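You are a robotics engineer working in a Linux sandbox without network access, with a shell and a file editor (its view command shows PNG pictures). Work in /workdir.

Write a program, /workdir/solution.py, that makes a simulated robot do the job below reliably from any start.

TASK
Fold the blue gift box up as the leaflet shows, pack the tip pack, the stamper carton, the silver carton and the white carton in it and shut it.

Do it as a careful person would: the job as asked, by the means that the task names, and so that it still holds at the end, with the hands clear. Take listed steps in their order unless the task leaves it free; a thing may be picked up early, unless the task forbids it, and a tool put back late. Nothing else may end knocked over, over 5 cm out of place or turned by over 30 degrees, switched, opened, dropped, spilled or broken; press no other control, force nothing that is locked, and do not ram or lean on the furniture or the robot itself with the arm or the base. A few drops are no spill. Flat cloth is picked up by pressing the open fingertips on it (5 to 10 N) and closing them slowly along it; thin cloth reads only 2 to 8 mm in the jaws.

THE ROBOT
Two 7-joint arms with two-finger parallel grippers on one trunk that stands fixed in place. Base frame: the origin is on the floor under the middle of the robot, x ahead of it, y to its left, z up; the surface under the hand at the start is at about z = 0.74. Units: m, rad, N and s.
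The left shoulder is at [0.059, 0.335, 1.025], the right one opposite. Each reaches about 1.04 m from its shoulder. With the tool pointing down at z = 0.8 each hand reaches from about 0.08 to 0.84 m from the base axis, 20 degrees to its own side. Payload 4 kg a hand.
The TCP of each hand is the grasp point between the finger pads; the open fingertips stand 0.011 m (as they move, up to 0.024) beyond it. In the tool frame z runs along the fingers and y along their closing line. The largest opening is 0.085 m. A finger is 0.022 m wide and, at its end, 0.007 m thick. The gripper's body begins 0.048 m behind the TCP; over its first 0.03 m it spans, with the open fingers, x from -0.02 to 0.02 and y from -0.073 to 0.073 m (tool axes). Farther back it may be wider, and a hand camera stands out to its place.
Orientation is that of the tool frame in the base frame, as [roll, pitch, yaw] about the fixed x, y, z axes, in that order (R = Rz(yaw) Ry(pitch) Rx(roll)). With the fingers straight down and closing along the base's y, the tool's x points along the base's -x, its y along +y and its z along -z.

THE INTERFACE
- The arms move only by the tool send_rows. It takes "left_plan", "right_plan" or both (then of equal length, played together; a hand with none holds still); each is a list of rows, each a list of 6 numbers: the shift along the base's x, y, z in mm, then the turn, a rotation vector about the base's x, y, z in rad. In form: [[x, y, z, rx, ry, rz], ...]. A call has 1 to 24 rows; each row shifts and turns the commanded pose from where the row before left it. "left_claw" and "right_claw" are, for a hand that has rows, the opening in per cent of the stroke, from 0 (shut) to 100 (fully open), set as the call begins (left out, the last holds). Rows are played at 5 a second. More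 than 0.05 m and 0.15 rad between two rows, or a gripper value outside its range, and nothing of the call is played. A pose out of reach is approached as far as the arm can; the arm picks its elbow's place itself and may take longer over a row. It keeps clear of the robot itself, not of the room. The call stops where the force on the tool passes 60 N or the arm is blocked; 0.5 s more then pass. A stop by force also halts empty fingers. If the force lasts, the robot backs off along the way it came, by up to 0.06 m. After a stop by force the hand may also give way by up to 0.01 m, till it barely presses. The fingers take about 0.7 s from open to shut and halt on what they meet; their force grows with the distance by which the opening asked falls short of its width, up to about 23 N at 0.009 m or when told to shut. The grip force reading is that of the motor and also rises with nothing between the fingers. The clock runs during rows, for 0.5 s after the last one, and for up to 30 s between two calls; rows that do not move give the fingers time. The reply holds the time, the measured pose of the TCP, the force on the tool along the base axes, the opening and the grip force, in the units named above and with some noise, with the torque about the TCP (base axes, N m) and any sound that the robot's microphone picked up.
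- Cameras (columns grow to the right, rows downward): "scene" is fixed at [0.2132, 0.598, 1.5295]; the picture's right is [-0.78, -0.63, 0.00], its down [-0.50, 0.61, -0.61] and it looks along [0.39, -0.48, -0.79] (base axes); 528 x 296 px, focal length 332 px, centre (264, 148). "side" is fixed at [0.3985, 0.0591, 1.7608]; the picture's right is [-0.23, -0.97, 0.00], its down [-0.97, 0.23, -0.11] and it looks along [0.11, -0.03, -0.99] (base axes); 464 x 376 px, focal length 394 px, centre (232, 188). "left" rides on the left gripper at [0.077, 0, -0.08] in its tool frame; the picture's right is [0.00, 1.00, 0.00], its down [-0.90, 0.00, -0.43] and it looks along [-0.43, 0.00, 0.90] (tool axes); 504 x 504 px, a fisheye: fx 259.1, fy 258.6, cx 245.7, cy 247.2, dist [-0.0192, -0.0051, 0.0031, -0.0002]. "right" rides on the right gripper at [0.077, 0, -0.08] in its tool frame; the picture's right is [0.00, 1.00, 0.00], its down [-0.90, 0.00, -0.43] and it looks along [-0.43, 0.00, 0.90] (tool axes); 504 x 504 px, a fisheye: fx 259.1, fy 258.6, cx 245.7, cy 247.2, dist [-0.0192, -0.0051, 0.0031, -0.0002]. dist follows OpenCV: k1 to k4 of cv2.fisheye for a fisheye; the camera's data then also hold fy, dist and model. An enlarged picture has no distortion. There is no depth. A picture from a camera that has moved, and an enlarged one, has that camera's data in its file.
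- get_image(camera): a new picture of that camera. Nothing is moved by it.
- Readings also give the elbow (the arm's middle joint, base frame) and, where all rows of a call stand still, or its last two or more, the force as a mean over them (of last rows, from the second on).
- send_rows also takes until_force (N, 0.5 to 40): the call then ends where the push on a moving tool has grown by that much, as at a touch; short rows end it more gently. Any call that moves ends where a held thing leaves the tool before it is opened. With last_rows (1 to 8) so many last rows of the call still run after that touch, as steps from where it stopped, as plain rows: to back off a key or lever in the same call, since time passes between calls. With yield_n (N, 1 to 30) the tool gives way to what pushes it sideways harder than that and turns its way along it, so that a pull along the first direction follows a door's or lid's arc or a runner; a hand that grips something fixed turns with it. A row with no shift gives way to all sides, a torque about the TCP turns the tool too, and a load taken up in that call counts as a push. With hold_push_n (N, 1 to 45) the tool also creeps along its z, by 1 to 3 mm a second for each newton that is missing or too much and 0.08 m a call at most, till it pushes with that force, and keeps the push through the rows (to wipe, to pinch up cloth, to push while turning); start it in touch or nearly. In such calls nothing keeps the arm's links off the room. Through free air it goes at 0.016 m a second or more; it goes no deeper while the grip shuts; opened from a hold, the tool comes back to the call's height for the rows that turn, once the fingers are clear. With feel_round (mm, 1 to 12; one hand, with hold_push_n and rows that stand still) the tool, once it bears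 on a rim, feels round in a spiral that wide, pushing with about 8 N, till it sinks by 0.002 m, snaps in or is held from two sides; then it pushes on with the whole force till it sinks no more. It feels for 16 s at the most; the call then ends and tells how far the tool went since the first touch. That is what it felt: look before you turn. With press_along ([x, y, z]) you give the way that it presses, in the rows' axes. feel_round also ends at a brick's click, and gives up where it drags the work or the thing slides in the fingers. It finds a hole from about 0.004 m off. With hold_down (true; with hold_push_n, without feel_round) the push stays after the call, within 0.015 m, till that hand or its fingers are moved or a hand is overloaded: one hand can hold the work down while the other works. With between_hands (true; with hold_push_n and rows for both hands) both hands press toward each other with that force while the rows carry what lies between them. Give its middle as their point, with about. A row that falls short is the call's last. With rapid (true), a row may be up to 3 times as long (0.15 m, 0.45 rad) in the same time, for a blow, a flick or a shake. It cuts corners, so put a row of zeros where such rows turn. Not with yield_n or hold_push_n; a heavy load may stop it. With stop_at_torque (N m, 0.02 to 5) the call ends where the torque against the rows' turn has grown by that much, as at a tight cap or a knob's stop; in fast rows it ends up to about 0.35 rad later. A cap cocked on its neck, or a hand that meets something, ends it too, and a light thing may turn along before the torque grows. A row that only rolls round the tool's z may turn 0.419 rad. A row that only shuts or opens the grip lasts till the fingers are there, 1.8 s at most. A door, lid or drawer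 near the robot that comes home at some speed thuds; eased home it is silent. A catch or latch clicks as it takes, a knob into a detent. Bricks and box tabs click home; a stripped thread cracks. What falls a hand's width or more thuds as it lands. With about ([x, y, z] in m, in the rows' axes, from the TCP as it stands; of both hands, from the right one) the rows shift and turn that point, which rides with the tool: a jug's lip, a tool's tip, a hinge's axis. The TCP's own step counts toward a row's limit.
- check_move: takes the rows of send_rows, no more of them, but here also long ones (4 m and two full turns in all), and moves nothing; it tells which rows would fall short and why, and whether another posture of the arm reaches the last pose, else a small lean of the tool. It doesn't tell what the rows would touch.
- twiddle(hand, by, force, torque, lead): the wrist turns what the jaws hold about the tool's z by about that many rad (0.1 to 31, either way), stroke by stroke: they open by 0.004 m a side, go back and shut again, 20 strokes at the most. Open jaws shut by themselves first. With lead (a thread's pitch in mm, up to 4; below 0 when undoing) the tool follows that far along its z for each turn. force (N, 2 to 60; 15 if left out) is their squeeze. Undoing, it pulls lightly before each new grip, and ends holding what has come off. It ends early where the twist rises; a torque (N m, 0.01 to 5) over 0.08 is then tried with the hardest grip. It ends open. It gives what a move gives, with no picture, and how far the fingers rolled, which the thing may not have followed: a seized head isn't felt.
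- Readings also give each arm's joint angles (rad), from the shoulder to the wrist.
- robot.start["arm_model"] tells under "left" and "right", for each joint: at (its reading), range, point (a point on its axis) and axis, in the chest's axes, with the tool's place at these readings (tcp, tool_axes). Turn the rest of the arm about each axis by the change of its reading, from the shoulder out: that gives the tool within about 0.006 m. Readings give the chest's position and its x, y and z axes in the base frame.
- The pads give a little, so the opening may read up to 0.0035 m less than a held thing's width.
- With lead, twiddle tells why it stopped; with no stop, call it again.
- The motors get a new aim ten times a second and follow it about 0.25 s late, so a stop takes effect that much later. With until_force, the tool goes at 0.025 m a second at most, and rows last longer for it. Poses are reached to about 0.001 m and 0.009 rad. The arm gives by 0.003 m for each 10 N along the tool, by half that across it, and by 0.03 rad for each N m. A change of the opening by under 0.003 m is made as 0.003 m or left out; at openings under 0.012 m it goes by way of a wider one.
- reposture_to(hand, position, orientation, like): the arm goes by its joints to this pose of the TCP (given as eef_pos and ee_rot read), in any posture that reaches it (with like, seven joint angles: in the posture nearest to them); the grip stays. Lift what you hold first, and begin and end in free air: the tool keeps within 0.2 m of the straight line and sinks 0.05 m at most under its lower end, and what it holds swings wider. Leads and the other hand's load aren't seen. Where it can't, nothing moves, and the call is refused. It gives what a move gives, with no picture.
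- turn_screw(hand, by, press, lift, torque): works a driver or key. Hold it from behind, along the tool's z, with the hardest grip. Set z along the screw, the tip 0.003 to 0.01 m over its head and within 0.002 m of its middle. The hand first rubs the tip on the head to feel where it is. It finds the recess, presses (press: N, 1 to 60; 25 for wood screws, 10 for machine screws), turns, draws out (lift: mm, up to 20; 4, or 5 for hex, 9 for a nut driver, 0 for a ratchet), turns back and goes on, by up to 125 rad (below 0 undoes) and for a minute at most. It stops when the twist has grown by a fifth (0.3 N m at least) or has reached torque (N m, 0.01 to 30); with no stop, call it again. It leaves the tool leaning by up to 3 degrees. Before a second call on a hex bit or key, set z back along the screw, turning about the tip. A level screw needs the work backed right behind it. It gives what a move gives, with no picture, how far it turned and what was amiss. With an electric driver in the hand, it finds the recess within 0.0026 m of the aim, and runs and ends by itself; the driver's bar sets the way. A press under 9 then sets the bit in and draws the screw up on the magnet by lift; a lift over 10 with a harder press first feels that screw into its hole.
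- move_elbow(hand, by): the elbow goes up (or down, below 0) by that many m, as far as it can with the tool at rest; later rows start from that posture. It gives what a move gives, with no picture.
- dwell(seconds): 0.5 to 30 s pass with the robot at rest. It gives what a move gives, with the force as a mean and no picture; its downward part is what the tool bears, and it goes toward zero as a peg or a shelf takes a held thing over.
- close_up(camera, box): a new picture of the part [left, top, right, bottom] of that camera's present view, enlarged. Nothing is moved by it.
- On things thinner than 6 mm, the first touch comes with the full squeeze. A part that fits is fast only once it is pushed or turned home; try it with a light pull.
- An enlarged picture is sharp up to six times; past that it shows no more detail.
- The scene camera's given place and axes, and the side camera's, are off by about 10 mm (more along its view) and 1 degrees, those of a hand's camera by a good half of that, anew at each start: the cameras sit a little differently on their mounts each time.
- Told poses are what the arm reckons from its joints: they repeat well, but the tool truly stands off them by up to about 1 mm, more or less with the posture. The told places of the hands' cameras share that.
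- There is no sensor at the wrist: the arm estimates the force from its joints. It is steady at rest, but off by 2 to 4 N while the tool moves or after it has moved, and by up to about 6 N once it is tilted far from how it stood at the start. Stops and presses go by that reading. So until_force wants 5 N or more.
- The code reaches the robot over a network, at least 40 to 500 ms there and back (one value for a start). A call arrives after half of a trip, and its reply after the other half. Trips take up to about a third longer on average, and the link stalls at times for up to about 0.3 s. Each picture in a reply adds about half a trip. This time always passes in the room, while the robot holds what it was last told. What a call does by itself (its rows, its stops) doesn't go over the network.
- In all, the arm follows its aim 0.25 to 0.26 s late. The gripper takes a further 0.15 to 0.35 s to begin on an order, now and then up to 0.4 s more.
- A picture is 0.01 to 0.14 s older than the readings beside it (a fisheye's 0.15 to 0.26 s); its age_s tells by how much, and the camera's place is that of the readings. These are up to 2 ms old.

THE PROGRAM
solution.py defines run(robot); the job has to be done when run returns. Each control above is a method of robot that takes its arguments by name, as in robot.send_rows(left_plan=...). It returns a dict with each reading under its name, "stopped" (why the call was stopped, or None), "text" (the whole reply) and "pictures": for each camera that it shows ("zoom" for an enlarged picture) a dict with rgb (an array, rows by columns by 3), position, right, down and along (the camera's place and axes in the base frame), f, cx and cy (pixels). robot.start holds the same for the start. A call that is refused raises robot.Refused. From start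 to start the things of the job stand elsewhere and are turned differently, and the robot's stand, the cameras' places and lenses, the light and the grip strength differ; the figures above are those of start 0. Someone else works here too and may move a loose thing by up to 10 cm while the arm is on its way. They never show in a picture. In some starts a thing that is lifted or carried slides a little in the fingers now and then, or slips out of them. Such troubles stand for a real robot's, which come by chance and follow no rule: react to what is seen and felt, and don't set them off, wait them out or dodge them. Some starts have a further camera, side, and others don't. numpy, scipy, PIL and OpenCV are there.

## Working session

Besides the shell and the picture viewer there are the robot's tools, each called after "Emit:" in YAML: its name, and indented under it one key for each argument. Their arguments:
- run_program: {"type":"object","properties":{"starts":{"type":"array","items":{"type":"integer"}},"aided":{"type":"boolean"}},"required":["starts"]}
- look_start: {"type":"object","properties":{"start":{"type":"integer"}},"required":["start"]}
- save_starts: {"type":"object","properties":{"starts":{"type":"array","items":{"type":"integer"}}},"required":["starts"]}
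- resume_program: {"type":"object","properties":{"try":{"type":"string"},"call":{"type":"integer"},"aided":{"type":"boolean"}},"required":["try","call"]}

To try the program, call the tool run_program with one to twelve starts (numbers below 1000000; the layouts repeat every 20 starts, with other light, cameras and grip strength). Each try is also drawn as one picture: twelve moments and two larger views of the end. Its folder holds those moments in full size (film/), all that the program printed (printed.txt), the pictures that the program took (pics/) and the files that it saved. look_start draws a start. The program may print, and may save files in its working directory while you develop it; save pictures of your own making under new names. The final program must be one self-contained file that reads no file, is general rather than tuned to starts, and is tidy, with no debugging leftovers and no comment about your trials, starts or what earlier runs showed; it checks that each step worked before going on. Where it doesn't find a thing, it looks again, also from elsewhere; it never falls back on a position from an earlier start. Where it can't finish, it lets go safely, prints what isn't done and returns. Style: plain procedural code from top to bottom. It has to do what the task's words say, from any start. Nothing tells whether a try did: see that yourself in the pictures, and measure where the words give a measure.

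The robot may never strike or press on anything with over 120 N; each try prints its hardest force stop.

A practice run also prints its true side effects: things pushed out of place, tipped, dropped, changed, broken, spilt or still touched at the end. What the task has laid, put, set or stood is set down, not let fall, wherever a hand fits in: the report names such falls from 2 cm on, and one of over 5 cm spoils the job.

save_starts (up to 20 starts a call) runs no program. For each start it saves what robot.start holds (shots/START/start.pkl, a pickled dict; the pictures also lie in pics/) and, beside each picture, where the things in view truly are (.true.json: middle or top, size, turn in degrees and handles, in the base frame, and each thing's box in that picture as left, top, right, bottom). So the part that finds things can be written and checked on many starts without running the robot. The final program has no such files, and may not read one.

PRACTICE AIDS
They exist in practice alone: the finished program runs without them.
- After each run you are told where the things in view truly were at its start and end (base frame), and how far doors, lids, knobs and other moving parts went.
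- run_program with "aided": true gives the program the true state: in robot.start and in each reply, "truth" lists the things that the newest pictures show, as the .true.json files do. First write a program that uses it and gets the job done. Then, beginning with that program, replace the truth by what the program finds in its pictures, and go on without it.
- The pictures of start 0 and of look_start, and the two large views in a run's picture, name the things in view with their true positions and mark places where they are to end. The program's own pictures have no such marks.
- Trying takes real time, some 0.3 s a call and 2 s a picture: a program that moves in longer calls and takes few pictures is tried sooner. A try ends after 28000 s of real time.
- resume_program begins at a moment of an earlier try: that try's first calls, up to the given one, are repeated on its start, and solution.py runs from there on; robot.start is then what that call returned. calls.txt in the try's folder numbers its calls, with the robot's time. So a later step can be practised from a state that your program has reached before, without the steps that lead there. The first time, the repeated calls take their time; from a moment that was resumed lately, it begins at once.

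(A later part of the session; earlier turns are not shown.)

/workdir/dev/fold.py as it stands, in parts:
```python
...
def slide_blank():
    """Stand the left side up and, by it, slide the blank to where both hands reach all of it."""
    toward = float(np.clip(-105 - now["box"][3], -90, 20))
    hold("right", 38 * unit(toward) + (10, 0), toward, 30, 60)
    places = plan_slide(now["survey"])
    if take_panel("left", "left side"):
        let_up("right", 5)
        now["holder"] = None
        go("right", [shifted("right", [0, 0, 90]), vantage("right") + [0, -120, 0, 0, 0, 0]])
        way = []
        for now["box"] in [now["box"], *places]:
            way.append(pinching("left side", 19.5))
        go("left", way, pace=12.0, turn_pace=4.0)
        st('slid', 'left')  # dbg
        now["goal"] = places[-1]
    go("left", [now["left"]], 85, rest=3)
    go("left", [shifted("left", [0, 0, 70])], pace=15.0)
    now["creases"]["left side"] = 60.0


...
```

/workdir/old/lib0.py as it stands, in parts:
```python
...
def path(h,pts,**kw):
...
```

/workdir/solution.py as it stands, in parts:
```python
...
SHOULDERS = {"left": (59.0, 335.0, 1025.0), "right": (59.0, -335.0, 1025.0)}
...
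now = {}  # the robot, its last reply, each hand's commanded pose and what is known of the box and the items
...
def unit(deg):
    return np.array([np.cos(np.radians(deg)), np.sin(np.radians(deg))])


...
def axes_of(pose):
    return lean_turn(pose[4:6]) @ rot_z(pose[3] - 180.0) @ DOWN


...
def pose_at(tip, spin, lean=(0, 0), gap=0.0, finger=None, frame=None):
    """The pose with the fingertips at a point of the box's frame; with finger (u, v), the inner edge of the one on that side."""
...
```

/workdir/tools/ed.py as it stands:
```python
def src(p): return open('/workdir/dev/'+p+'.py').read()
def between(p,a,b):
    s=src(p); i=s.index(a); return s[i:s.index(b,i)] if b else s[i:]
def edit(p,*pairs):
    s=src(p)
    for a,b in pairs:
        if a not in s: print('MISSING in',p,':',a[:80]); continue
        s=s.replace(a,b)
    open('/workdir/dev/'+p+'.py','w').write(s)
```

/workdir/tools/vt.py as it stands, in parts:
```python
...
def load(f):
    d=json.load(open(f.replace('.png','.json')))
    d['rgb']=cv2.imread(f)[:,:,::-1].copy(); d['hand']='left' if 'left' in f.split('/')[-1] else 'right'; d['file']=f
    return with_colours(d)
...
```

```bash
cd /workdir && cat > tools/jt.py <<'E'
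import sys,numpy as np
np.set_printoptions(precision=2,suppress=True,linewidth=200)
run=sys.argv[1]; a=int(sys.argv[2]) if len(sys.argv)>2 else 0; b=int(sys.argv[3]) if len(sys.argv)>3 else 9999
for l in open(f'/workdir/runs/{run}/joints.txt'):
    p=l.split(); n=int(p[0]); v=np.array(p[3:],float)
    if a<=n<=b: print(n,p[1][:5],p[2],'L',v[:7],'R',v[7:14],v[17:20])
E
python3 tools/jt.py 073_start71 0 52; cat runs/073_start71/log.txt | cut -c1-200
```

```text
1 move_ 1.9 L [ 0.13  0.5  -0.36  1.43  0.18  1.24  2.64] R [-0.38  0.59 -1.04  1.52  0.52  1.33  2.42] [ 0.27 -0.42  1.38]
2 move_ 4.3 L [ 0.12  0.5  -0.36  1.43  0.18  1.24  2.64] R [ 0.06  0.41 -0.28  1.53  0.12  1.22  2.79] [ 0.22 -0.33  1.41]
3 send_ 6.8 L [-0.27  0.27 -0.34  1.72  0.1   1.17  3.04] R [ 0.62  0.65 -0.31  1.1   0.19  1.41  2.24] [ 0.27 -0.19  1.36]
6 send_ 10.0 L [ 0.34  0.5  -0.41  1.52  0.21  1.16  2.35] R [ 0.07  0.36 -0.3   1.72  0.12  1.07  2.74] [ 0.21 -0.33  1.42]
9 send_ 16.2 L [ 0.81  0.44  0.32  1.46 -0.14  1.27 -0.47] R [ 0.52  0.3   0.31  1.66 -0.1   1.19 -0.18] [ 0.17 -0.27  1.43]
10 send_ 17.1 L [ 0.81  0.44  0.32  1.46 -0.14  1.27 -0.47] R [ 0.52  0.3   0.31  1.66 -0.1   1.19 -0.18] [ 0.17 -0.27  1.42]
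13 send_ 20.3 L [ 0.32  0.29  0.41  1.83 -0.13  1.04  0.14] R [ 0.9   0.66  0.24  1.21 -0.15  1.29 -0.66] [ 0.23 -0.13  1.36]
16 send_ 28.0 L [ 0.32  0.29  0.41  1.83 -0.13  1.04  0.14] R [ 0.93  0.64  0.25  1.83 -1.11  0.4  -1.73] [ 0.22 -0.13  1.36]
17 send_ 28.9 L [ 0.32  0.29  0.41  1.83 -0.13  1.04  0.14] R [ 0.83  0.72  0.1   1.85 -1.27  0.28 -1.53] [ 0.25 -0.13  1.34]
18 send_ 32.0 L [ 0.32  0.29  0.41  1.83 -0.13  1.04  0.14] R [ 0.72  0.82 -0.07  1.85 -1.64  0.16 -1.1 ] [ 0.3  -0.13  1.31]
19 send_ 34.2 L [ 0.32  0.29  0.41  1.83 -0.13  1.04  0.14] R [ 0.78  0.82  0.02  1.88 -1.86  0.23 -0.91] [ 0.28 -0.12  1.31]
20 send_ 36.1 L [ 0.32  0.29  0.41  1.83 -0.13  1.04  0.14] R [ 0.81  0.82  0.06  1.89 -1.93  0.26 -0.86] [ 0.28 -0.11  1.31]
21 send_ 39.5 L [ 0.53  0.38  0.6   1.68 -0.4   1.21 -1.2 ] R [ 0.81  0.82  0.06  1.89 -1.93  0.26 -0.85] [ 0.28 -0.11  1.31]
24 send_ 44.9 L [ 0.21  0.65  0.08  1.64 -0.12  0.89  0.66] R [ 0.81  0.82  0.07  1.89 -1.94  0.27 -0.84] [ 0.28 -0.11  1.31]
25 send_ 46.0 L [ 0.2   0.79  0.08  1.69 -0.15  0.69  0.69] R [ 0.81  0.82  0.07  1.89 -1.94  0.27 -0.84] [ 0.28 -0.11  1.31]
26 send_ 47.9 L [ 0.2   0.81  0.07  1.7  -0.15  0.67  0.69] R [ 0.81  0.82  0.07  1.89 -1.94  0.27 -0.84] [ 0.28 -0.11  1.31]
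27 send_ 50.0 L [ 0.23  0.8   0.08  1.73 -0.15  0.64  0.67] R [ 0.81  0.82  0.07  1.9  -1.94  0.27 -0.84] [ 0.28 -0.11  1.31]
28 send_ 53.6 L [ 0.27  0.71  0.09  1.75 -0.14  0.7   0.62] R [ 0.81  0.82  0.07  1.9  -1.94  0.28 -0.84] [ 0.28 -0.11  1.31]
29 send_ 55.5 L [ 0.33  0.69  0.08  1.8  -0.15  0.68  0.57] R [ 0.81  0.82  0.07  1.9  -1.94  0.28 -0.84] [ 0.28 -0.11  1.31]
30 send_ 58.5 L [ 0.22  0.77  0.06  1.72 -0.14  0.69  0.66] R [ 0.81  0.82  0.07  1.9  -1.94  0.28 -0.84] [ 0.28 -0.11  1.31]
31 send_ 60.6 L [ 0.29  0.74  0.06  1.79 -0.14  0.65  0.6 ] R [ 0.81  0.82  0.07  1.9  -1.94  0.28 -0.84] [ 0.28 -0.11  1.31]
32 send_ 62.5 L [ 0.24  0.73  0.06  1.74 -0.13  0.7   0.63] R [ 0.81  0.82  0.07  1.9  -1.94  0.28 -0.84] [ 0.28 -0.11  1.31]
33 send_ 64.4 L [ 0.21  0.74  0.06  1.71 -0.13  0.72  0.66] R [ 0.81  0.82  0.07  1.9  -1.94  0.28 -0.84] [ 0.28 -0.11  1.31]
34 send_ 66.5 L [ 0.21  0.74  0.06  1.71 -0.13  0.72  0.66] R [ 0.71  0.82 -0.07  1.86 -1.66  0.16 -1.07] [ 0.3  -0.13  1.31]
35 send_ 67.7 L [ 0.21  0.74  0.06  1.71 -0.13  0.72  0.66] R [ 0.72  0.82 -0.06  1.86 -1.71  0.17 -1.03] [ 0.29 -0.13  1.31]
36 send_ 68.7 L [ 0.21  0.74  0.06  1.71 -0.13  0.72  0.66] R [ 0.72  0.81 -0.06  1.85 -1.57  0.18 -1.18] [ 0.29 -0.13  1.32]
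37 send_ 71.2 L [ 0.21  0.74  0.06  1.71 -0.13  0.72  0.66] R [ 1.04  0.46  0.69  1.59 -0.48  1.12 -1.98] [ 0.16 -0.17  1.4 ]
38 send_ 76.9 L [ 0.41  0.61  0.35  2.08 -0.53  0.49 -0.25] R [ 1.04  0.46  0.69  1.59 -0.48  1.13 -1.97] [ 0.16 -0.17  1.4 ]
39 send_ 80.2 L [ 0.82  0.62  0.62  2.18 -0.76  0.5  -1.01] R [ 1.04  0.46  0.69  1.59 -0.48  1.13 -1.98] [ 0.16 -0.17  1.4 ]
40 send_ 82.5 L [ 0.82  0.62  0.62  2.18 -0.76  0.5  -1.01] R [ 1.04  0.46  0.69  1.59 -0.48  1.13 -1.97] [ 0.16 -0.17  1.4 ]
41 send_ 84.2 L [ 0.97  0.48  0.81  2.12 -0.55  0.69 -1.2 ] R [ 1.04  0.46  0.69  1.59 -0.48  1.13 -1.97] [ 0.16 -0.17  1.4 ]
42 send_ 86.1 L [ 0.65  0.47  0.84  1.63 -0.53  1.29 -1.09] R [ 1.08  0.66  0.64  1.24 -0.53  1.25 -2.17] [ 0.19 -0.1   1.35]
45 send_ 89.5 L [ 0.65  0.47  0.83  1.63 -0.53  1.29 -1.09] R [ 0.82  0.76  0.31  1.57 -1.01  0.69 -1.6 ] [ 0.26 -0.12  1.33]
46 send_ 90.6 L [ 0.65  0.47  0.83  1.63 -0.53  1.29 -1.09] R [ 0.78  0.82  0.25  1.59 -1.08  0.62 -1.5 ] [ 0.28 -0.12  1.31]
47 send_ 93.7 L [ 0.65  0.47  0.83  1.63 -0.53  1.29 -1.09] R [ 0.74  0.91  0.18  1.6  -1.16  0.53 -1.39] [ 0.31 -0.11  1.28]
48 send_ 95.9 L [ 0.65  0.47  0.83  1.63 -0.53  1.29 -1.09] R [ 0.71  0.91  0.14  1.62 -1.21  0.5  -1.32] [ 0.31 -0.12  1.28]
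49 send_ 97.8 L [ 0.65  0.47  0.83  1.63 -0.53  1.29 -1.09] R [ 0.69  0.9   0.11  1.64 -1.24  0.47 -1.27] [ 0.32 -0.12  1.28]
50 send_ 99.2 L [ 0.63  0.5   0.83  1.59 -0.54  1.3  -1.08] R [ 0.69  0.9   0.11  1.64 -1.24  0.47 -1.27] [ 0.32 -0.12  1.28]
survey 1.3362865 [259, 267, 283, 190, 290, 230, 294, 225] [ 464.6  175.6  740.  -131.7] {'left': array([-0.5,  2.8, 19.7, -0.8,  0.3, -0.3]), 'right': array([-0.1, -4.4, 10.7, -0. ,  0. , -0.3])}
== fold_up (call 15, 20s) elbow before -0.423
32s press 8.4 r:[45.7 13.3  8.5] F[3. 1. 3.] g60.5 |  box[-0.5  0. ] -0.3 t0
40s   look [ 463.6  176.  -131.6] [241, 109] box[-0.9  1.1] -0.4 t0 
50s edge left side -1.0 l:[-86.4   9.4   2.2] F[-14.  -1.   0.] g85.6 |  box[0.5 1. ] -0.4 t0
56s tipped left side l:[-28.9   9.1  39.1] F[-1. -1.  3.] g85.3 | LS=106 box[0.5 1. ] 0.6 t0
58s backed left side l:[-78.4   9.2  19.5] F[ 0. -1.  0.] g85.3 | LS=52 box[0.5 1. ] 0.6 t0
64s pinch left side l:[-81.6   9.1  18.2] F[ 3. -3.  3.] g2.8 | LS=87 box[0.5 1. ] 0.6 t0
80s slid l:[-83.5  10.2  19.4] F[-0. -1.  0.] g2.8 |  box[-1.3  1.8] 0.0 t1
86s   look [495.8 174.8  -9.5] [259, 225] box[-0.8  0.1] -0.5 t0 LS=52/53
== left side74 (call 44, 86s) elbow before -0.17
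94s press 8.3 r:[ 15.7 -34.6   8.4] F[ 0. -3.  1.] g60.5 |  box[-0.8  0.1] -0.5 t0
99s   look [495.8 175.7  -9.5] [245, 72] box[-0.7 -0.9] -0.5 t0 
115s over left side l:[-10.5   9.7  25.6] F[-6. -1. 10.] g85.9 | LS=144 lfe=-20 lbe=-20 box[-0.7 -0.9] 0.5 t0
119s   look [497. 175.  -9.] [175, 86] box[-2.  -0.3] -0.0 t0 LS=81/82
== right side74 (call 62, 119s) elbow before -0.1219
```

```bash
cd /workdir && cat > tools/sing.py <<'E'
import sys,json,glob,pickle,numpy as np
sys.path.insert(0,'/workdir')
import solution as S
np.set_printoptions(precision=3,suppress=True,linewidth=200)
st=pickle.load(open('shots/0/start.pkl','rb'))
m=st['arm_model']['right']
if len(sys.argv)>1: print(m)
def margin(pose,hand='right'):
    z=S.axes_of(pose)[:,2]; w=pose[:3]-S.WRIST*z-S.SHOULDERS[hand]; d=np.linalg.norm(w)
    a,b=421.,318.
    cone=np.degrees(np.arccos(np.clip((b*b+d*d-a*a)/(2*b*d),-1,1)))
    return np.degrees(np.arccos(z@w/d))-cone,d
if __name__=='__main__':
  for i in range(20):
    t=json.load(open(glob.glob(f'shots/{i}/**/*scene.true.json',recursive=True)[0]))
    t=t if isinstance(t,list) else t.get('things',t)
    b=[x for x in t if x['name']=='blue gift box'][0]
    box=np.array([b['centre'][0]*1000,b['centre'][1]*1000,740,b['yaw']]); S.now['box']=box
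    out=[]
    for base,lean,top in ((-105,30,20),(-90,30,20),(-75,30,20),(-75,25,20),(-75,20,20),(-60,30,20),(-60,30,40)):
        toward=float(np.clip(base-box[3],-90,top)); spot=38*S.unit(toward)+(10,0)
        out.append(f"{toward:4.0f}:{margin(S.pose_at([*spot,0],toward,lean*S.unit(toward),60))[0]:3.0f}")
    print(i,box[[0,1,3]].round(),' | '.join(out))
E
python3 tools/sing.py 1
```

```text
{'at': [-0.6257, 0.62029, -1.36677, 1.505, 0.60755, 1.50604, 2.40018], 'range': [[-3.05433, 3.05433], [-2.19911, 2.19911], [-3.05433, 3.05433], [0.03491, 2.53073], [-3.05433, 3.05433], [-2.04204, 2.04204], [-3.05433, 3.05433]], 'point': [[0.06, -0.33, -0.1284], [0.0569, -0.3344, 0.0], [0.1522, -0.4112, 0.1712], [0.248, -0.4788, 0.346], [0.3982, -0.3344, 0.3363], [0.4761, -0.263, 0.3295], [0.4761, -0.2628, 0.1621]], 'axis': [[0.0, 0.0, 1.0], [0.5857, 0.8105, 0.0], [-0.4712, 0.3405, -0.8137], [-0.5272, 0.6309, 0.5693], [-0.7366, -0.6733, 0.0639], [-0.6747, 0.7381, -0.0006], [-0.001, -0.0001, 1.0]], 'slides': [False, False, False, False, False, False, False], 'tcp': [0.4763, -0.2628, 0.02], 'tool_axes': [[-1.0, 0.0008, -0.001], [0.0008, 1.0, 0.0001], [0.001, 0.0001, -1.0]]}
0 [487. 173. -14.]  -90:  9 |  -76: 21 |  -61: 36 |  -61: 39 |  -61: 43 |  -46: 53 |  -46: 53
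1 [504. 174.  -7.]  -90: 17 |  -83: 24 |  -68: 39 |  -68: 42 |  -68: 45 |  -53: 56 |  -53: 56
2 [393.  83. -71.]  -34:-10 |  -19:  3 |   -4: 19 |   -4: 21 |   -4: 24 |   11: 34 |   11: 34
3 [437. 119. -67.]  -38: -2 |  -23: 11 |   -8: 26 |   -8: 28 |   -8: 31 |    7: 41 |    7: 41
4 [440. 143. -33.]  -72:  0 |  -57: 13 |  -42: 28 |  -42: 30 |  -42: 34 |  -27: 43 |  -27: 43
5 [457.   0. -39.]  -66: -1 |  -51: 14 |  -36: 29 |  -36: 30 |  -36: 31 |  -21: 44 |  -21: 44
6 [469. 144. -29.]  -76:  4 |  -61: 17 |  -46: 32 |  -46: 35 |  -46: 38 |  -31: 48 |  -31: 48
7 [569. 174. -76.]  -29: 19 |  -14: 32 |    1: 49 |    1: 51 |    1: 54 |   16: 68 |   16: 68
8 [369. 127. -73.]  -32:-11 |  -17:  1 |   -2: 16 |   -2: 19 |   -2: 23 |   13: 31 |   13: 31
9 [423. 100.  -7.]  -90:  3 |  -83:  9 |  -68: 24 |  -68: 27 |  -68: 30 |  -53: 40 |  -53: 40
10 [562. 174.  28.]  -90: 66 |  -90: 66 |  -90: 66 |  -90: 66 |  -90: 67 |  -88: 69 |  -88: 69
11 [ 465.  176. -132.]   20: -1 |   20: -1 |   20: -1 |   20:  8 |   20: 17 |   20: -1 |   40: 14
12 [468.  68. -98.]   -7: -0 |    8: 14 |   20: 26 |   20: 28 |   20: 30 |   20: 26 |   38: 44
13 [ 541.  170. -101.]   -4: 14 |   11: 27 |   20: 36 |   20: 40 |   20: 44 |   20: 36 |   40: 59
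14 [389. 149. -55.]  -50: -7 |  -35:  5 |  -20: 20 |  -20: 23 |  -20: 27 |   -5: 35 |   -5: 35
15 [486. 174.   7.]  -90: 28 |  -90: 28 |  -82: 36 |  -82: 39 |  -82: 43 |  -67: 53 |  -67: 53
16 [ 390.  163. -117.]   12: -7 |   20: -1 |   20: -1 |   20:  6 |   20: 14 |   20: -1 |   40: 17
17 [548. 192. -64.]  -41: 17 |  -26: 30 |  -11: 46 |  -11: 49 |  -11: 52 |    4: 65 |    4: 65
18 [ 402.  173. -109.]    4: -4 |   19:  7 |   20:  8 |   20: 14 |   20: 20 |   20:  8 |   40: 27
19 [472.  79. -64.]  -41:  1 |  -26: 15 |  -11: 31 |  -11: 32 |  -11: 34 |    4: 46 |    4: 46
```

```bash
cd /workdir && python3 - <<'E'
import sys; sys.path.insert(0,'tools')
from ed import *
edit('fold',("""    toward = float(np.clip(-105 - now["box"][3], -90, 20))
""","""    toward = float(np.clip(-75 - now["box"][3], -90, 45))  # leaning farther home would line the hand up with the forearm
"""))
E
sed -i 's/for base,lean,top in (.*):$/for base,lean,top in ((-75,30,45),):/' tools/sing.py; ./mk.py; python3 tools/sing.py | awk '{printf "%s:%s ",$1,$NF}'; echo
```

```text
1499 lines
0:36 1:39 2:19 3:26 4:28 5:29 6:32 7:49 8:16 9:24 10:66 11:18 12:29 13:43 14:20 15:36 16:19 17:46 18:21 19:31 
```

Emit:
run_program:
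  starts: [91,92,93,96,98,82,88,94,87,85]
  aided: true

```text
start 91: the program ran to its end; ended at 898 s after 437 calls; force stops 0; side effects: none; picture: runs/074_start91/film.png
truly, at the start (base frame, m): blue gift box middle [0.465, 0.176, 0.741], turned -132.0 degrees; tip pack middle [0.352, -0.18, 0.756], turned -76.0 degrees; blue gift box inside top [0.466, 0.175, 0.743], turned -132.0 degrees; stamper carton middle [0.422, -0.159, 0.76], turned -73.0 degrees; silver carton middle [0.487, -0.14, 0.759], turned -75.0 degrees; white carton middle [0.548, -0.121, 0.759], turned -74.0 degrees; blue gift box back wall middle [0.532, 0.115, 0.741], turned to -0.0 degrees (shut 90.0, open 0.0); blue gift box left back ear middle [0.602, 0.194, 0.741], turned to 0.0 degrees (shut 90.0, open 0.0); blue gift box left side middle [0.535, 0.255, 0.741], turned to -0.0 degrees (shut 90.0, open 0.0); blue gift box lid middle [0.596, 0.058, 0.741], turned to -0.0 degrees (shut 90.0, open 0.0); blue gift box right back ear middle [0.462, 0.037, 0.741], turned to 0.0 degrees (shut 90.0, open 0.0); blue gift box right side middle [0.394, 0.097, 0.741], turned to -0.0 degrees (shut 90.0, open 0.0); blue gift box front wall middle [0.397, 0.236, 0.741], turned to -0.0 degrees (shut 90.0, open 0.0); blue gift box left lid wing middle [0.661, 0.127, 0.741], turned to 0.0 degrees (shut 90.0, open 0.0); blue gift box left front ear middle [0.466, 0.316, 0.741], turned to -0.0 degrees (shut 90.0, open 0.0); blue gift box wall top middle [0.376, 0.254, 0.741], turned to -0.0 degrees (shut 90.0, open 0.0)
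truly, at the end (base frame, m): blue gift box middle [0.496, 0.175, 0.741], turned -9.0 degrees; tip pack middle [0.478, 0.183, 0.751], turned -100.0 degrees; blue gift box inside top [0.496, 0.177, 0.743], turned -9.0 degrees; stamper carton middle [0.519, 0.172, 0.755], turned -99.0 degrees; silver carton middle [0.442, 0.182, 0.754], turned -99.0 degrees; white carton middle [0.553, 0.164, 0.754], turned -99.0 degrees; blue gift box wall top middle [0.485, 0.112, 0.789], turned to 91.2 degrees (shut 90.0, open 0.0); blue gift box lid flap middle [0.487, 0.12, 0.773], turned to 88.1 degrees (shut 90.0, open 0.0); blue gift box lid middle [0.497, 0.182, 0.791], turned to 91.3 degrees (shut 90.0, open 0.0); blue gift box front wall middle [0.485, 0.109, 0.766], turned to 89.4 degrees (shut 90.0, open 0.0); blue gift box inner wall middle [0.486, 0.116, 0.766], turned to 87.9 degrees (shut 90.0, open 0.0); blue gift box left front ear middle [0.434, 0.121, 0.766], turned to 89.6 degrees (shut 90.0, open 0.0); blue gift box right front ear middle [0.537, 0.104, 0.766], turned to 89.6 degrees (shut 90.0, open 0.0); blue gift box left lid wing middle [0.42, 0.191, 0.773], turned to 89.8 degrees (shut 90.0, open 0.0); blue gift box right lid wing middle [0.572, 0.166, 0.773], turned to 89.9 degrees (shut 90.0, open 0.0); blue gift box left side middle [0.415, 0.188, 0.766], turned to 89.4 degrees (shut 90.0, open 0.0)
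truly, parts that move: blue gift box back wall turns from 90 (shut) to 0 (open) degrees: -0 at the start, -0.8 to 90.5 on the way, 87.2 at the end; blue gift box left back ear turns from 90 (shut) to 0 (open) degrees: 0 at the start, -20.2 to 145.5 on the way, 89.4 at the end; blue gift box left side turns from 90 (shut) to 0 (open) degrees: -0 at the start, -0 to 143.5 on the way, 89.4 at the end; blue gift box lid turns from 90 (shut) to 0 (open) degrees: -0 at the start, -0.6 to 91.3 on the way, 91.3 at the end; blue gift box right back ear turns from 90 (shut) to 0 (open) degrees: 0 at the start, -16.9 to 142.3 on the way, 89.4 at the end; blue gift box right side turns from 90 (shut) to 0 (open) degrees: -0 at the start, -0 to 142.3 on the way, 89.4 at the end; blue gift box front wall turns from 90 (shut) to 0 (open) degrees: -0 at the start, -0.2 to 90.6 on the way, 89.4 at the end; blue gift box left lid wing turns from 90 (shut) to 0 (open) degrees: 0 at the start, 0 to 155.1 on the way, 89.8 at the end
The box is folded, packed and shut.

start 92: the program ran to its end; ended at 893 s after 438 calls; force stops 0; side effects: none; picture: runs/074_start92/film.png
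truly, at the start (base frame, m): blue gift box middle [0.468, 0.068, 0.741], turned -98.0 degrees; tip pack middle [0.527, -0.117, 0.756], turned 163.0 degrees; blue gift box inside top [0.47, 0.068, 0.743], turned -98.0 degrees; stamper carton middle [0.51, -0.188, 0.76], turned 166.0 degrees; silver carton middle [0.494, -0.254, 0.759], turned 164.0 degrees; white carton middle [0.479, -0.316, 0.759], turned 165.0 degrees; cream parts board middle [0.502, -0.219, 0.744], turned 166.0 degrees; blue gift box front wall middle [0.378, 0.081, 0.741], turned to -0.0 degrees (shut 90.0, open 0.0); blue gift box left side middle [0.483, 0.173, 0.741], turned to -0.0 degrees (shut 90.0, open 0.0); blue gift box wall top middle [0.351, 0.085, 0.741], turned to -0.0 degrees (shut 90.0, open 0.0); blue gift box back wall middle [0.558, 0.055, 0.741], turned to -0.0 degrees (shut 90.0, open 0.0); blue gift box right side middle [0.453, -0.036, 0.741], turned to -0.0 degrees (shut 90.0, open 0.0); blue gift box left front ear middle [0.392, 0.186, 0.741], turned to -0.0 degrees (shut 90.0, open 0.0); blue gift box inner wall middle [0.324, 0.089, 0.741], turned to -0.0 degrees (shut 90.0, open 0.0); blue gift box right front ear middle [0.362, -0.023, 0.741], turned to -0.0 degrees (shut 90.0, open 0.0); blue gift box left back ear middle [0.572, 0.16, 0.741], turned to 0.0 degrees (shut 90.0, open 0.0)
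truly, at the end (base frame, m): blue gift box middle [0.499, 0.165, 0.741], turned -9.0 degrees; tip pack middle [0.478, 0.173, 0.751], turned -99.0 degrees; blue gift box inside top [0.5, 0.167, 0.743], turned -9.0 degrees; stamper carton middle [0.521, 0.165, 0.755], turned -98.0 degrees; silver carton middle [0.445, 0.175, 0.754], turned -99.0 degrees; white carton middle [0.556, 0.159, 0.754], turned -99.0 degrees; blue gift box wall top middle [0.49, 0.102, 0.79], turned to 88.9 degrees (shut 90.0, open 0.0); blue gift box lid middle [0.501, 0.172, 0.791], turned to 91.6 degrees (shut 90.0, open 0.0); blue gift box lid flap middle [0.491, 0.111, 0.772], turned to 87.8 degrees (shut 90.0, open 0.0); blue gift box front wall middle [0.489, 0.099, 0.766], turned to 89.4 degrees (shut 90.0, open 0.0); blue gift box inner wall middle [0.49, 0.106, 0.766], turned to 90.3 degrees (shut 90.0, open 0.0); blue gift box left front ear middle [0.438, 0.11, 0.766], turned to 89.6 degrees (shut 90.0, open 0.0); blue gift box right front ear middle [0.542, 0.094, 0.766], turned to 89.6 degrees (shut 90.0, open 0.0); blue gift box left lid wing middle [0.424, 0.181, 0.773], turned to 89.9 degrees (shut 90.0, open 0.0); blue gift box right lid wing middle [0.576, 0.157, 0.773], turned to 89.1 degrees (shut 90.0, open 0.0); blue gift box left side middle [0.419, 0.178, 0.766], turned to 89.2 degrees (shut 90.0, open 0.0)
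truly, parts that move: blue gift box front wall turns from 90 (shut) to 0 (open) degrees: -0 at the start, -0.2 to 90.6 on the way, 89.4 at the end; blue gift box left side turns from 90 (shut) to 0 (open) degrees: -0 at the start, -0 to 147 on the way, 89.2 at the end; blue gift box wall top turns from 90 (shut) to 0 (open) degrees: -0 at the start, -0.9 to 94.6 on the way, 88.9 at the end; blue gift box back wall turns from 90 (shut) to 0 (open) degrees: -0 at the start, -0.8 to 90.5 on the way, 87.3 at the end; blue gift box right side turns from 90 (shut) to 0 (open) degrees: -0 at the start, -0 to 146.8 on the way, 89.1 at the end; blue gift box left front ear turns from 90 (shut) to 0 (open) degrees: -0 at the start, -28 to 143.7 on the way, 89.6 at the end; blue gift box inner wall turns from 90 (shut) to 0 (open) degrees: -0 at the start, -0 to 122.3 on the way, 90.3 at the end; blue gift box right front ear turns from 90 (shut) to 0 (open) degrees: -0 at the start, -27.9 to 142.4 on the way, 89.6 at the end
The box is folded, packed and shut.

start 93: the program ran to its end; ended at 761 s after 437 calls; force stops 0; side effects: none; picture: runs/074_start93/film.png
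truly, at the start (base frame, m): blue gift box middle [0.541, 0.17, 0.741], turned -101.0 degrees; tip pack middle [0.774, -0.218, 0.756], turned 53.0 degrees; blue gift box inside top [0.543, 0.17, 0.743], turned -101.0 degrees; stamper carton middle [0.713, -0.178, 0.76], turned 56.0 degrees; silver carton middle [0.657, -0.14, 0.759], turned 54.0 degrees; white carton middle [0.604, -0.104, 0.759], turned 55.0 degrees; blue gift box front wall middle [0.452, 0.187, 0.741], turned to -0.0 degrees (shut 90.0, open 0.0); blue gift box wall top middle [0.425, 0.192, 0.741], turned to -0.0 degrees (shut 90.0, open 0.0); blue gift box left side middle [0.561, 0.274, 0.741], turned to -0.0 degrees (shut 90.0, open 0.0); blue gift box right side middle [0.521, 0.066, 0.741], turned to -0.0 degrees (shut 90.0, open 0.0); blue gift box inner wall middle [0.398, 0.197, 0.741], turned to 0.0 degrees (shut 90.0, open 0.0); blue gift box back wall middle [0.63, 0.153, 0.741], turned to -0.0 degrees (shut 90.0, open 0.0); blue gift box left front ear middle [0.47, 0.291, 0.741], turned to -0.0 degrees (shut 90.0, open 0.0); blue gift box right front ear middle [0.43, 0.084, 0.741], turned to -0.0 degrees (shut 90.0, open 0.0); blue gift box left back ear middle [0.649, 0.256, 0.741], turned to 0.0 degrees (shut 90.0, open 0.0); blue gift box right back ear middle [0.61, 0.049, 0.741], turned to 0.0 degrees (shut 90.0, open 0.0)
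truly, at the end (base frame, m): blue gift box middle [0.5, 0.165, 0.741], turned -8.0 degrees; tip pack middle [0.48, 0.173, 0.751], turned 82.0 degrees; blue gift box inside top [0.5, 0.167, 0.743], turned -8.0 degrees; stamper carton middle [0.521, 0.165, 0.755], turned 82.0 degrees; silver carton middle [0.444, 0.174, 0.754], turned 82.0 degrees; white carton middle [0.555, 0.16, 0.754], turned 82.0 degrees; blue gift box wall top middle [0.491, 0.102, 0.789], turned to 92.3 degrees (shut 90.0, open 0.0); blue gift box lid middle [0.501, 0.172, 0.789], turned to 92.7 degrees (shut 90.0, open 0.0); blue gift box lid flap middle [0.492, 0.11, 0.77], turned to 86.9 degrees (shut 90.0, open 0.0); blue gift box front wall middle [0.49, 0.099, 0.766], turned to 89.4 degrees (shut 90.0, open 0.0); blue gift box inner wall middle [0.491, 0.106, 0.766], turned to 86.9 degrees (shut 90.0, open 0.0); blue gift box left front ear middle [0.439, 0.11, 0.766], turned to 89.6 degrees (shut 90.0, open 0.0); blue gift box right front ear middle [0.543, 0.095, 0.766], turned to 89.6 degrees (shut 90.0, open 0.0); blue gift box left lid wing middle [0.424, 0.18, 0.772], turned to 89.0 degrees (shut 90.0, open 0.0); blue gift box right lid wing middle [0.577, 0.158, 0.772], turned to 87.8 degrees (shut 90.0, open 0.0); blue gift box left side middle [0.419, 0.177, 0.766], turned to 89.6 degrees (shut 90.0, open 0.0)
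truly, parts that move: blue gift box front wall turns from 90 (shut) to 0 (open) degrees: -0 at the start, -0.2 to 90.6 on the way, 89.4 at the end; blue gift box wall top turns from 90 (shut) to 0 (open) degrees: -0 at the start, -1.9 to 94.5 on the way, 92.3 at the end; blue gift box left side turns from 90 (shut) to 0 (open) degrees: -0 at the start, -0 to 143.3 on the way, 89.6 at the end; blue gift box right side turns from 90 (shut) to 0 (open) degrees: -0 at the start, -0 to 143 on the way, 89.5 at the end; blue gift box inner wall turns from 90 (shut) to 0 (open) degrees: 0 at the start, 0 to 126.8 on the way, 86.9 at the end; blue gift box back wall turns from 90 (shut) to 0 (open) degrees: -0 at the start, -0.8 to 90.5 on the way, 87.3 at the end; blue gift box left front ear turns from 90 (shut) to 0 (open) degrees: -0 at the start, -19.4 to 143.5 on the way, 89.6 at the end; blue gift box right front ear turns from 90 (shut) to 0 (open) degrees: -0 at the start, -18.5 to 144 on the way, 89.6 at the end
The box is folded, packed and shut.

start 96: the program ran to its end; ended at 902 s after 438 calls; force stops 0; side effects: none; picture: runs/074_start96/film.png
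truly, at the start (base frame, m): blue gift box middle [0.39, 0.163, 0.741], turned -117.0 degrees; tip pack middle [0.407, -0.086, 0.756], turned -112.0 degrees; blue gift box inside top [0.392, 0.162, 0.743], turned -117.0 degrees; stamper carton middle [0.477, -0.109, 0.76], turned -109.0 degrees; silver carton middle [0.541, -0.131, 0.759], turned -111.0 degrees; white carton middle [0.602, -0.151, 0.759], turned -110.0 degrees; cream parts board middle [0.507, -0.119, 0.744], turned -109.0 degrees; blue gift box left side middle [0.437, 0.258, 0.741], turned to -0.0 degrees (shut 90.0, open 0.0); blue gift box left back ear middle [0.518, 0.217, 0.741], turned to 0.0 degrees (shut 90.0, open 0.0); blue gift box right lid wing middle [0.508, -0.002, 0.741], turned to 0.0 degrees (shut 90.0, open 0.0); blue gift box left front ear middle [0.354, 0.299, 0.741], turned to -0.0 degrees (shut 90.0, open 0.0); blue gift box back wall middle [0.471, 0.123, 0.741], turned to -0.0 degrees (shut 90.0, open 0.0); blue gift box left lid wing middle [0.593, 0.168, 0.741], turned to 0.0 degrees (shut 90.0, open 0.0); blue gift box right back ear middle [0.424, 0.029, 0.741], turned to 0.0 degrees (shut 90.0, open 0.0); blue gift box front wall middle [0.309, 0.204, 0.741], turned to -0.0 degrees (shut 90.0, open 0.0); blue gift box lid middle [0.548, 0.084, 0.741], turned to -0.0 degrees (shut 90.0, open 0.0)
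truly, at the end (base frame, m): blue gift box middle [0.497, 0.188, 0.741], turned -9.0 degrees; tip pack middle [0.478, 0.197, 0.751], turned -100.0 degrees; blue gift box inside top [0.497, 0.19, 0.743], turned -9.0 degrees; stamper carton middle [0.519, 0.188, 0.755], turned -100.0 degrees; silver carton middle [0.441, 0.198, 0.754], turned -99.0 degrees; white carton middle [0.552, 0.179, 0.754], turned -100.0 degrees; blue gift box wall top middle [0.487, 0.126, 0.789], turned to 92.3 degrees (shut 90.0, open 0.0); blue gift box lid middle [0.498, 0.195, 0.79], turned to 92.2 degrees (shut 90.0, open 0.0); blue gift box lid flap middle [0.488, 0.134, 0.771], turned to 87.3 degrees (shut 90.0, open 0.0); blue gift box front wall middle [0.486, 0.122, 0.766], turned to 89.4 degrees (shut 90.0, open 0.0); blue gift box inner wall middle [0.487, 0.129, 0.766], turned to 86.8 degrees (shut 90.0, open 0.0); blue gift box left front ear middle [0.435, 0.134, 0.766], turned to 89.6 degrees (shut 90.0, open 0.0); blue gift box right front ear middle [0.539, 0.117, 0.766], turned to 89.6 degrees (shut 90.0, open 0.0); blue gift box left lid wing middle [0.422, 0.205, 0.772], turned to 90.1 degrees (shut 90.0, open 0.0); blue gift box right lid wing middle [0.574, 0.18, 0.772], turned to 89.1 degrees (shut 90.0, open 0.0); blue gift box left side middle [0.416, 0.201, 0.766], turned to 89.6 degrees (shut 90.0, open 0.0)
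truly, parts that move: blue gift box left side turns from 90 (shut) to 0 (open) degrees: -0 at the start, -0 to 146.2 on the way, 89.6 at the end; blue gift box left back ear turns from 90 (shut) to 0 (open) degrees: 0 at the start, -27.2 to 149.3 on the way, 89.4 at the end; blue gift box right lid wing turns from 90 (shut) to 0 (open) degrees: 0 at the start, 0 to 153.8 on the way, 89.1 at the end; blue gift box left front ear turns from 90 (shut) to 0 (open) degrees: -0 at the start, -27.2 to 142.7 on the way, 89.6 at the end; blue gift box back wall turns from 90 (shut) to 0 (open) degrees: -0 at the start, -0.9 to 90.5 on the way, 87.3 at the end; blue gift box left lid wing turns from 90 (shut) to 0 (open) degrees: 0 at the start, 0 to 155.4 on the way, 90.1 at the end; blue gift box right back ear turns from 90 (shut) to 0 (open) degrees: 0 at the start, -18 to 144.2 on the way, 89.4 at the end; blue gift box front wall turns from 90 (shut) to 0 (open) degrees: -0 at the start, -0.2 to 90.6 on the way, 89.4 at the end
The box is folded, packed and shut.

start 98: the program ran to its end; ended at 775 s after 439 calls; force stops 0; side effects: none; picture: runs/074_start98/film.png
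truly, at the start (base frame, m): blue gift box middle [0.402, 0.173, 0.741], turned -109.0 degrees; tip pack middle [0.42, -0.171, 0.756], turned -98.0 degrees; blue gift box inside top [0.403, 0.173, 0.743], turned -109.0 degrees; stamper carton middle [0.493, -0.178, 0.76], turned -95.0 degrees; silver carton middle [0.561, -0.184, 0.759], turned -97.0 degrees; white carton middle [0.625, -0.189, 0.759], turned -96.0 degrees; blue gift box lid middle [0.568, 0.116, 0.741], turned to -0.0 degrees (shut 90.0, open 0.0); blue gift box back wall middle [0.488, 0.144, 0.741], turned to -0.0 degrees (shut 90.0, open 0.0); cream parts board middle [0.525, -0.18, 0.744], turned -95.0 degrees; blue gift box right lid wing middle [0.54, 0.025, 0.741], turned to 0.0 degrees (shut 90.0, open 0.0); blue gift box right back ear middle [0.453, 0.044, 0.741], turned to 0.0 degrees (shut 90.0, open 0.0); blue gift box lid flap middle [0.645, 0.089, 0.741], turned to -0.0 degrees (shut 90.0, open 0.0); blue gift box left lid wing middle [0.602, 0.204, 0.741], turned to 0.0 degrees (shut 90.0, open 0.0); blue gift box left back ear middle [0.522, 0.243, 0.741], turned to 0.0 degrees (shut 90.0, open 0.0); blue gift box right side middle [0.367, 0.074, 0.741], turned to -0.0 degrees (shut 90.0, open 0.0); blue gift box left side middle [0.436, 0.273, 0.741], turned to -0.0 degrees (shut 90.0, open 0.0)
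truly, at the end (base frame, m): blue gift box middle [0.498, 0.165, 0.741], turned -10.0 degrees; tip pack middle [0.48, 0.173, 0.751], turned -100.0 degrees; blue gift box inside top [0.498, 0.166, 0.743], turned -10.0 degrees; stamper carton middle [0.521, 0.163, 0.755], turned -100.0 degrees; silver carton middle [0.444, 0.174, 0.754], turned -100.0 degrees; white carton middle [0.554, 0.155, 0.754], turned -100.0 degrees; blue gift box wall top middle [0.487, 0.102, 0.789], turned to 92.4 degrees (shut 90.0, open 0.0); blue gift box lid middle [0.499, 0.172, 0.791], turned to 91.5 degrees (shut 90.0, open 0.0); blue gift box lid flap middle [0.488, 0.11, 0.773], turned to 87.9 degrees (shut 90.0, open 0.0); blue gift box front wall middle [0.486, 0.099, 0.766], turned to 89.4 degrees (shut 90.0, open 0.0); blue gift box inner wall middle [0.488, 0.106, 0.766], turned to 86.8 degrees (shut 90.0, open 0.0); blue gift box right front ear middle [0.539, 0.093, 0.766], turned to 89.6 degrees (shut 90.0, open 0.0); blue gift box left front ear middle [0.435, 0.111, 0.766], turned to 89.6 degrees (shut 90.0, open 0.0); blue gift box right lid wing middle [0.575, 0.155, 0.773], turned to 88.6 degrees (shut 90.0, open 0.0); blue gift box left lid wing middle [0.422, 0.182, 0.773], turned to 87.9 degrees (shut 90.0, open 0.0); blue gift box right side middle [0.578, 0.151, 0.766], turned to 89.6 degrees (shut 90.0, open 0.0)
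truly, parts that move: blue gift box lid turns from 90 (shut) to 0 (open) degrees: -0 at the start, -0.4 to 91.5 on the way, 91.5 at the end; blue gift box back wall turns from 90 (shut) to 0 (open) degrees: -0 at the start, -0.7 to 90.5 on the way, 87.2 at the end; blue gift box right lid wing turns from 90 (shut) to 0 (open) degrees: 0 at the start, 0 to 154 on the way, 88.6 at the end; blue gift box right back ear turns from 90 (shut) to 0 (open) degrees: 0 at the start, -17.2 to 145.2 on the way, 89.4 at the end; blue gift box lid flap turns from 90 (shut) to 0 (open) degrees: -0 at the start, -0 to 105.7 on the way, 87.9 at the end; blue gift box left lid wing turns from 90 (shut) to 0 (open) degrees: 0 at the start, 0 to 152.5 on the way, 87.9 at the end; blue gift box left back ear turns from 90 (shut) to 0 (open) degrees: 0 at the start, -16.7 to 143.3 on the way, 89.4 at the end; blue gift box right side turns from 90 (shut) to 0 (open) degrees: -0 at the start, -0 to 142.4 on the way, 89.6 at the end
The box is folded, packed and shut.

start 82: the program ran to its end; ended at 813 s after 436 calls; force stops 0; side effects: none; picture: runs/074_start82/film.png
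truly, at the start (base frame, m): blue gift box middle [0.393, 0.083, 0.741], turned -71.0 degrees; tip pack middle [0.651, -0.121, 0.756], turned 85.0 degrees; blue gift box inside top [0.394, 0.083, 0.743], turned -71.0 degrees; stamper carton middle [0.578, -0.118, 0.76], turned 88.0 degrees; silver carton middle [0.51, -0.115, 0.759], turned 86.0 degrees; white carton middle [0.447, -0.112, 0.759], turned 87.0 degrees; blue gift box left lid wing middle [0.532, 0.23, 0.741], turned to 0.0 degrees (shut 90.0, open 0.0); blue gift box lid middle [0.56, 0.14, 0.741], turned to -0.0 degrees (shut 90.0, open 0.0); blue gift box left back ear middle [0.444, 0.212, 0.741], turned to 0.0 degrees (shut 90.0, open 0.0); blue gift box back wall middle [0.479, 0.112, 0.741], turned to -0.0 degrees (shut 90.0, open 0.0); blue gift box lid flap middle [0.636, 0.166, 0.741], turned to -0.0 degrees (shut 90.0, open 0.0); blue gift box left side middle [0.359, 0.183, 0.741], turned to -0.0 degrees (shut 90.0, open 0.0); blue gift box right lid wing middle [0.593, 0.051, 0.741], turned to 0.0 degrees (shut 90.0, open 0.0); blue gift box right back ear middle [0.512, 0.012, 0.741], turned to 0.0 degrees (shut 90.0, open 0.0); blue gift box right side middle [0.427, -0.017, 0.741], turned to -0.0 degrees (shut 90.0, open 0.0); cream parts board middle [0.546, -0.116, 0.744], turned 88.0 degrees
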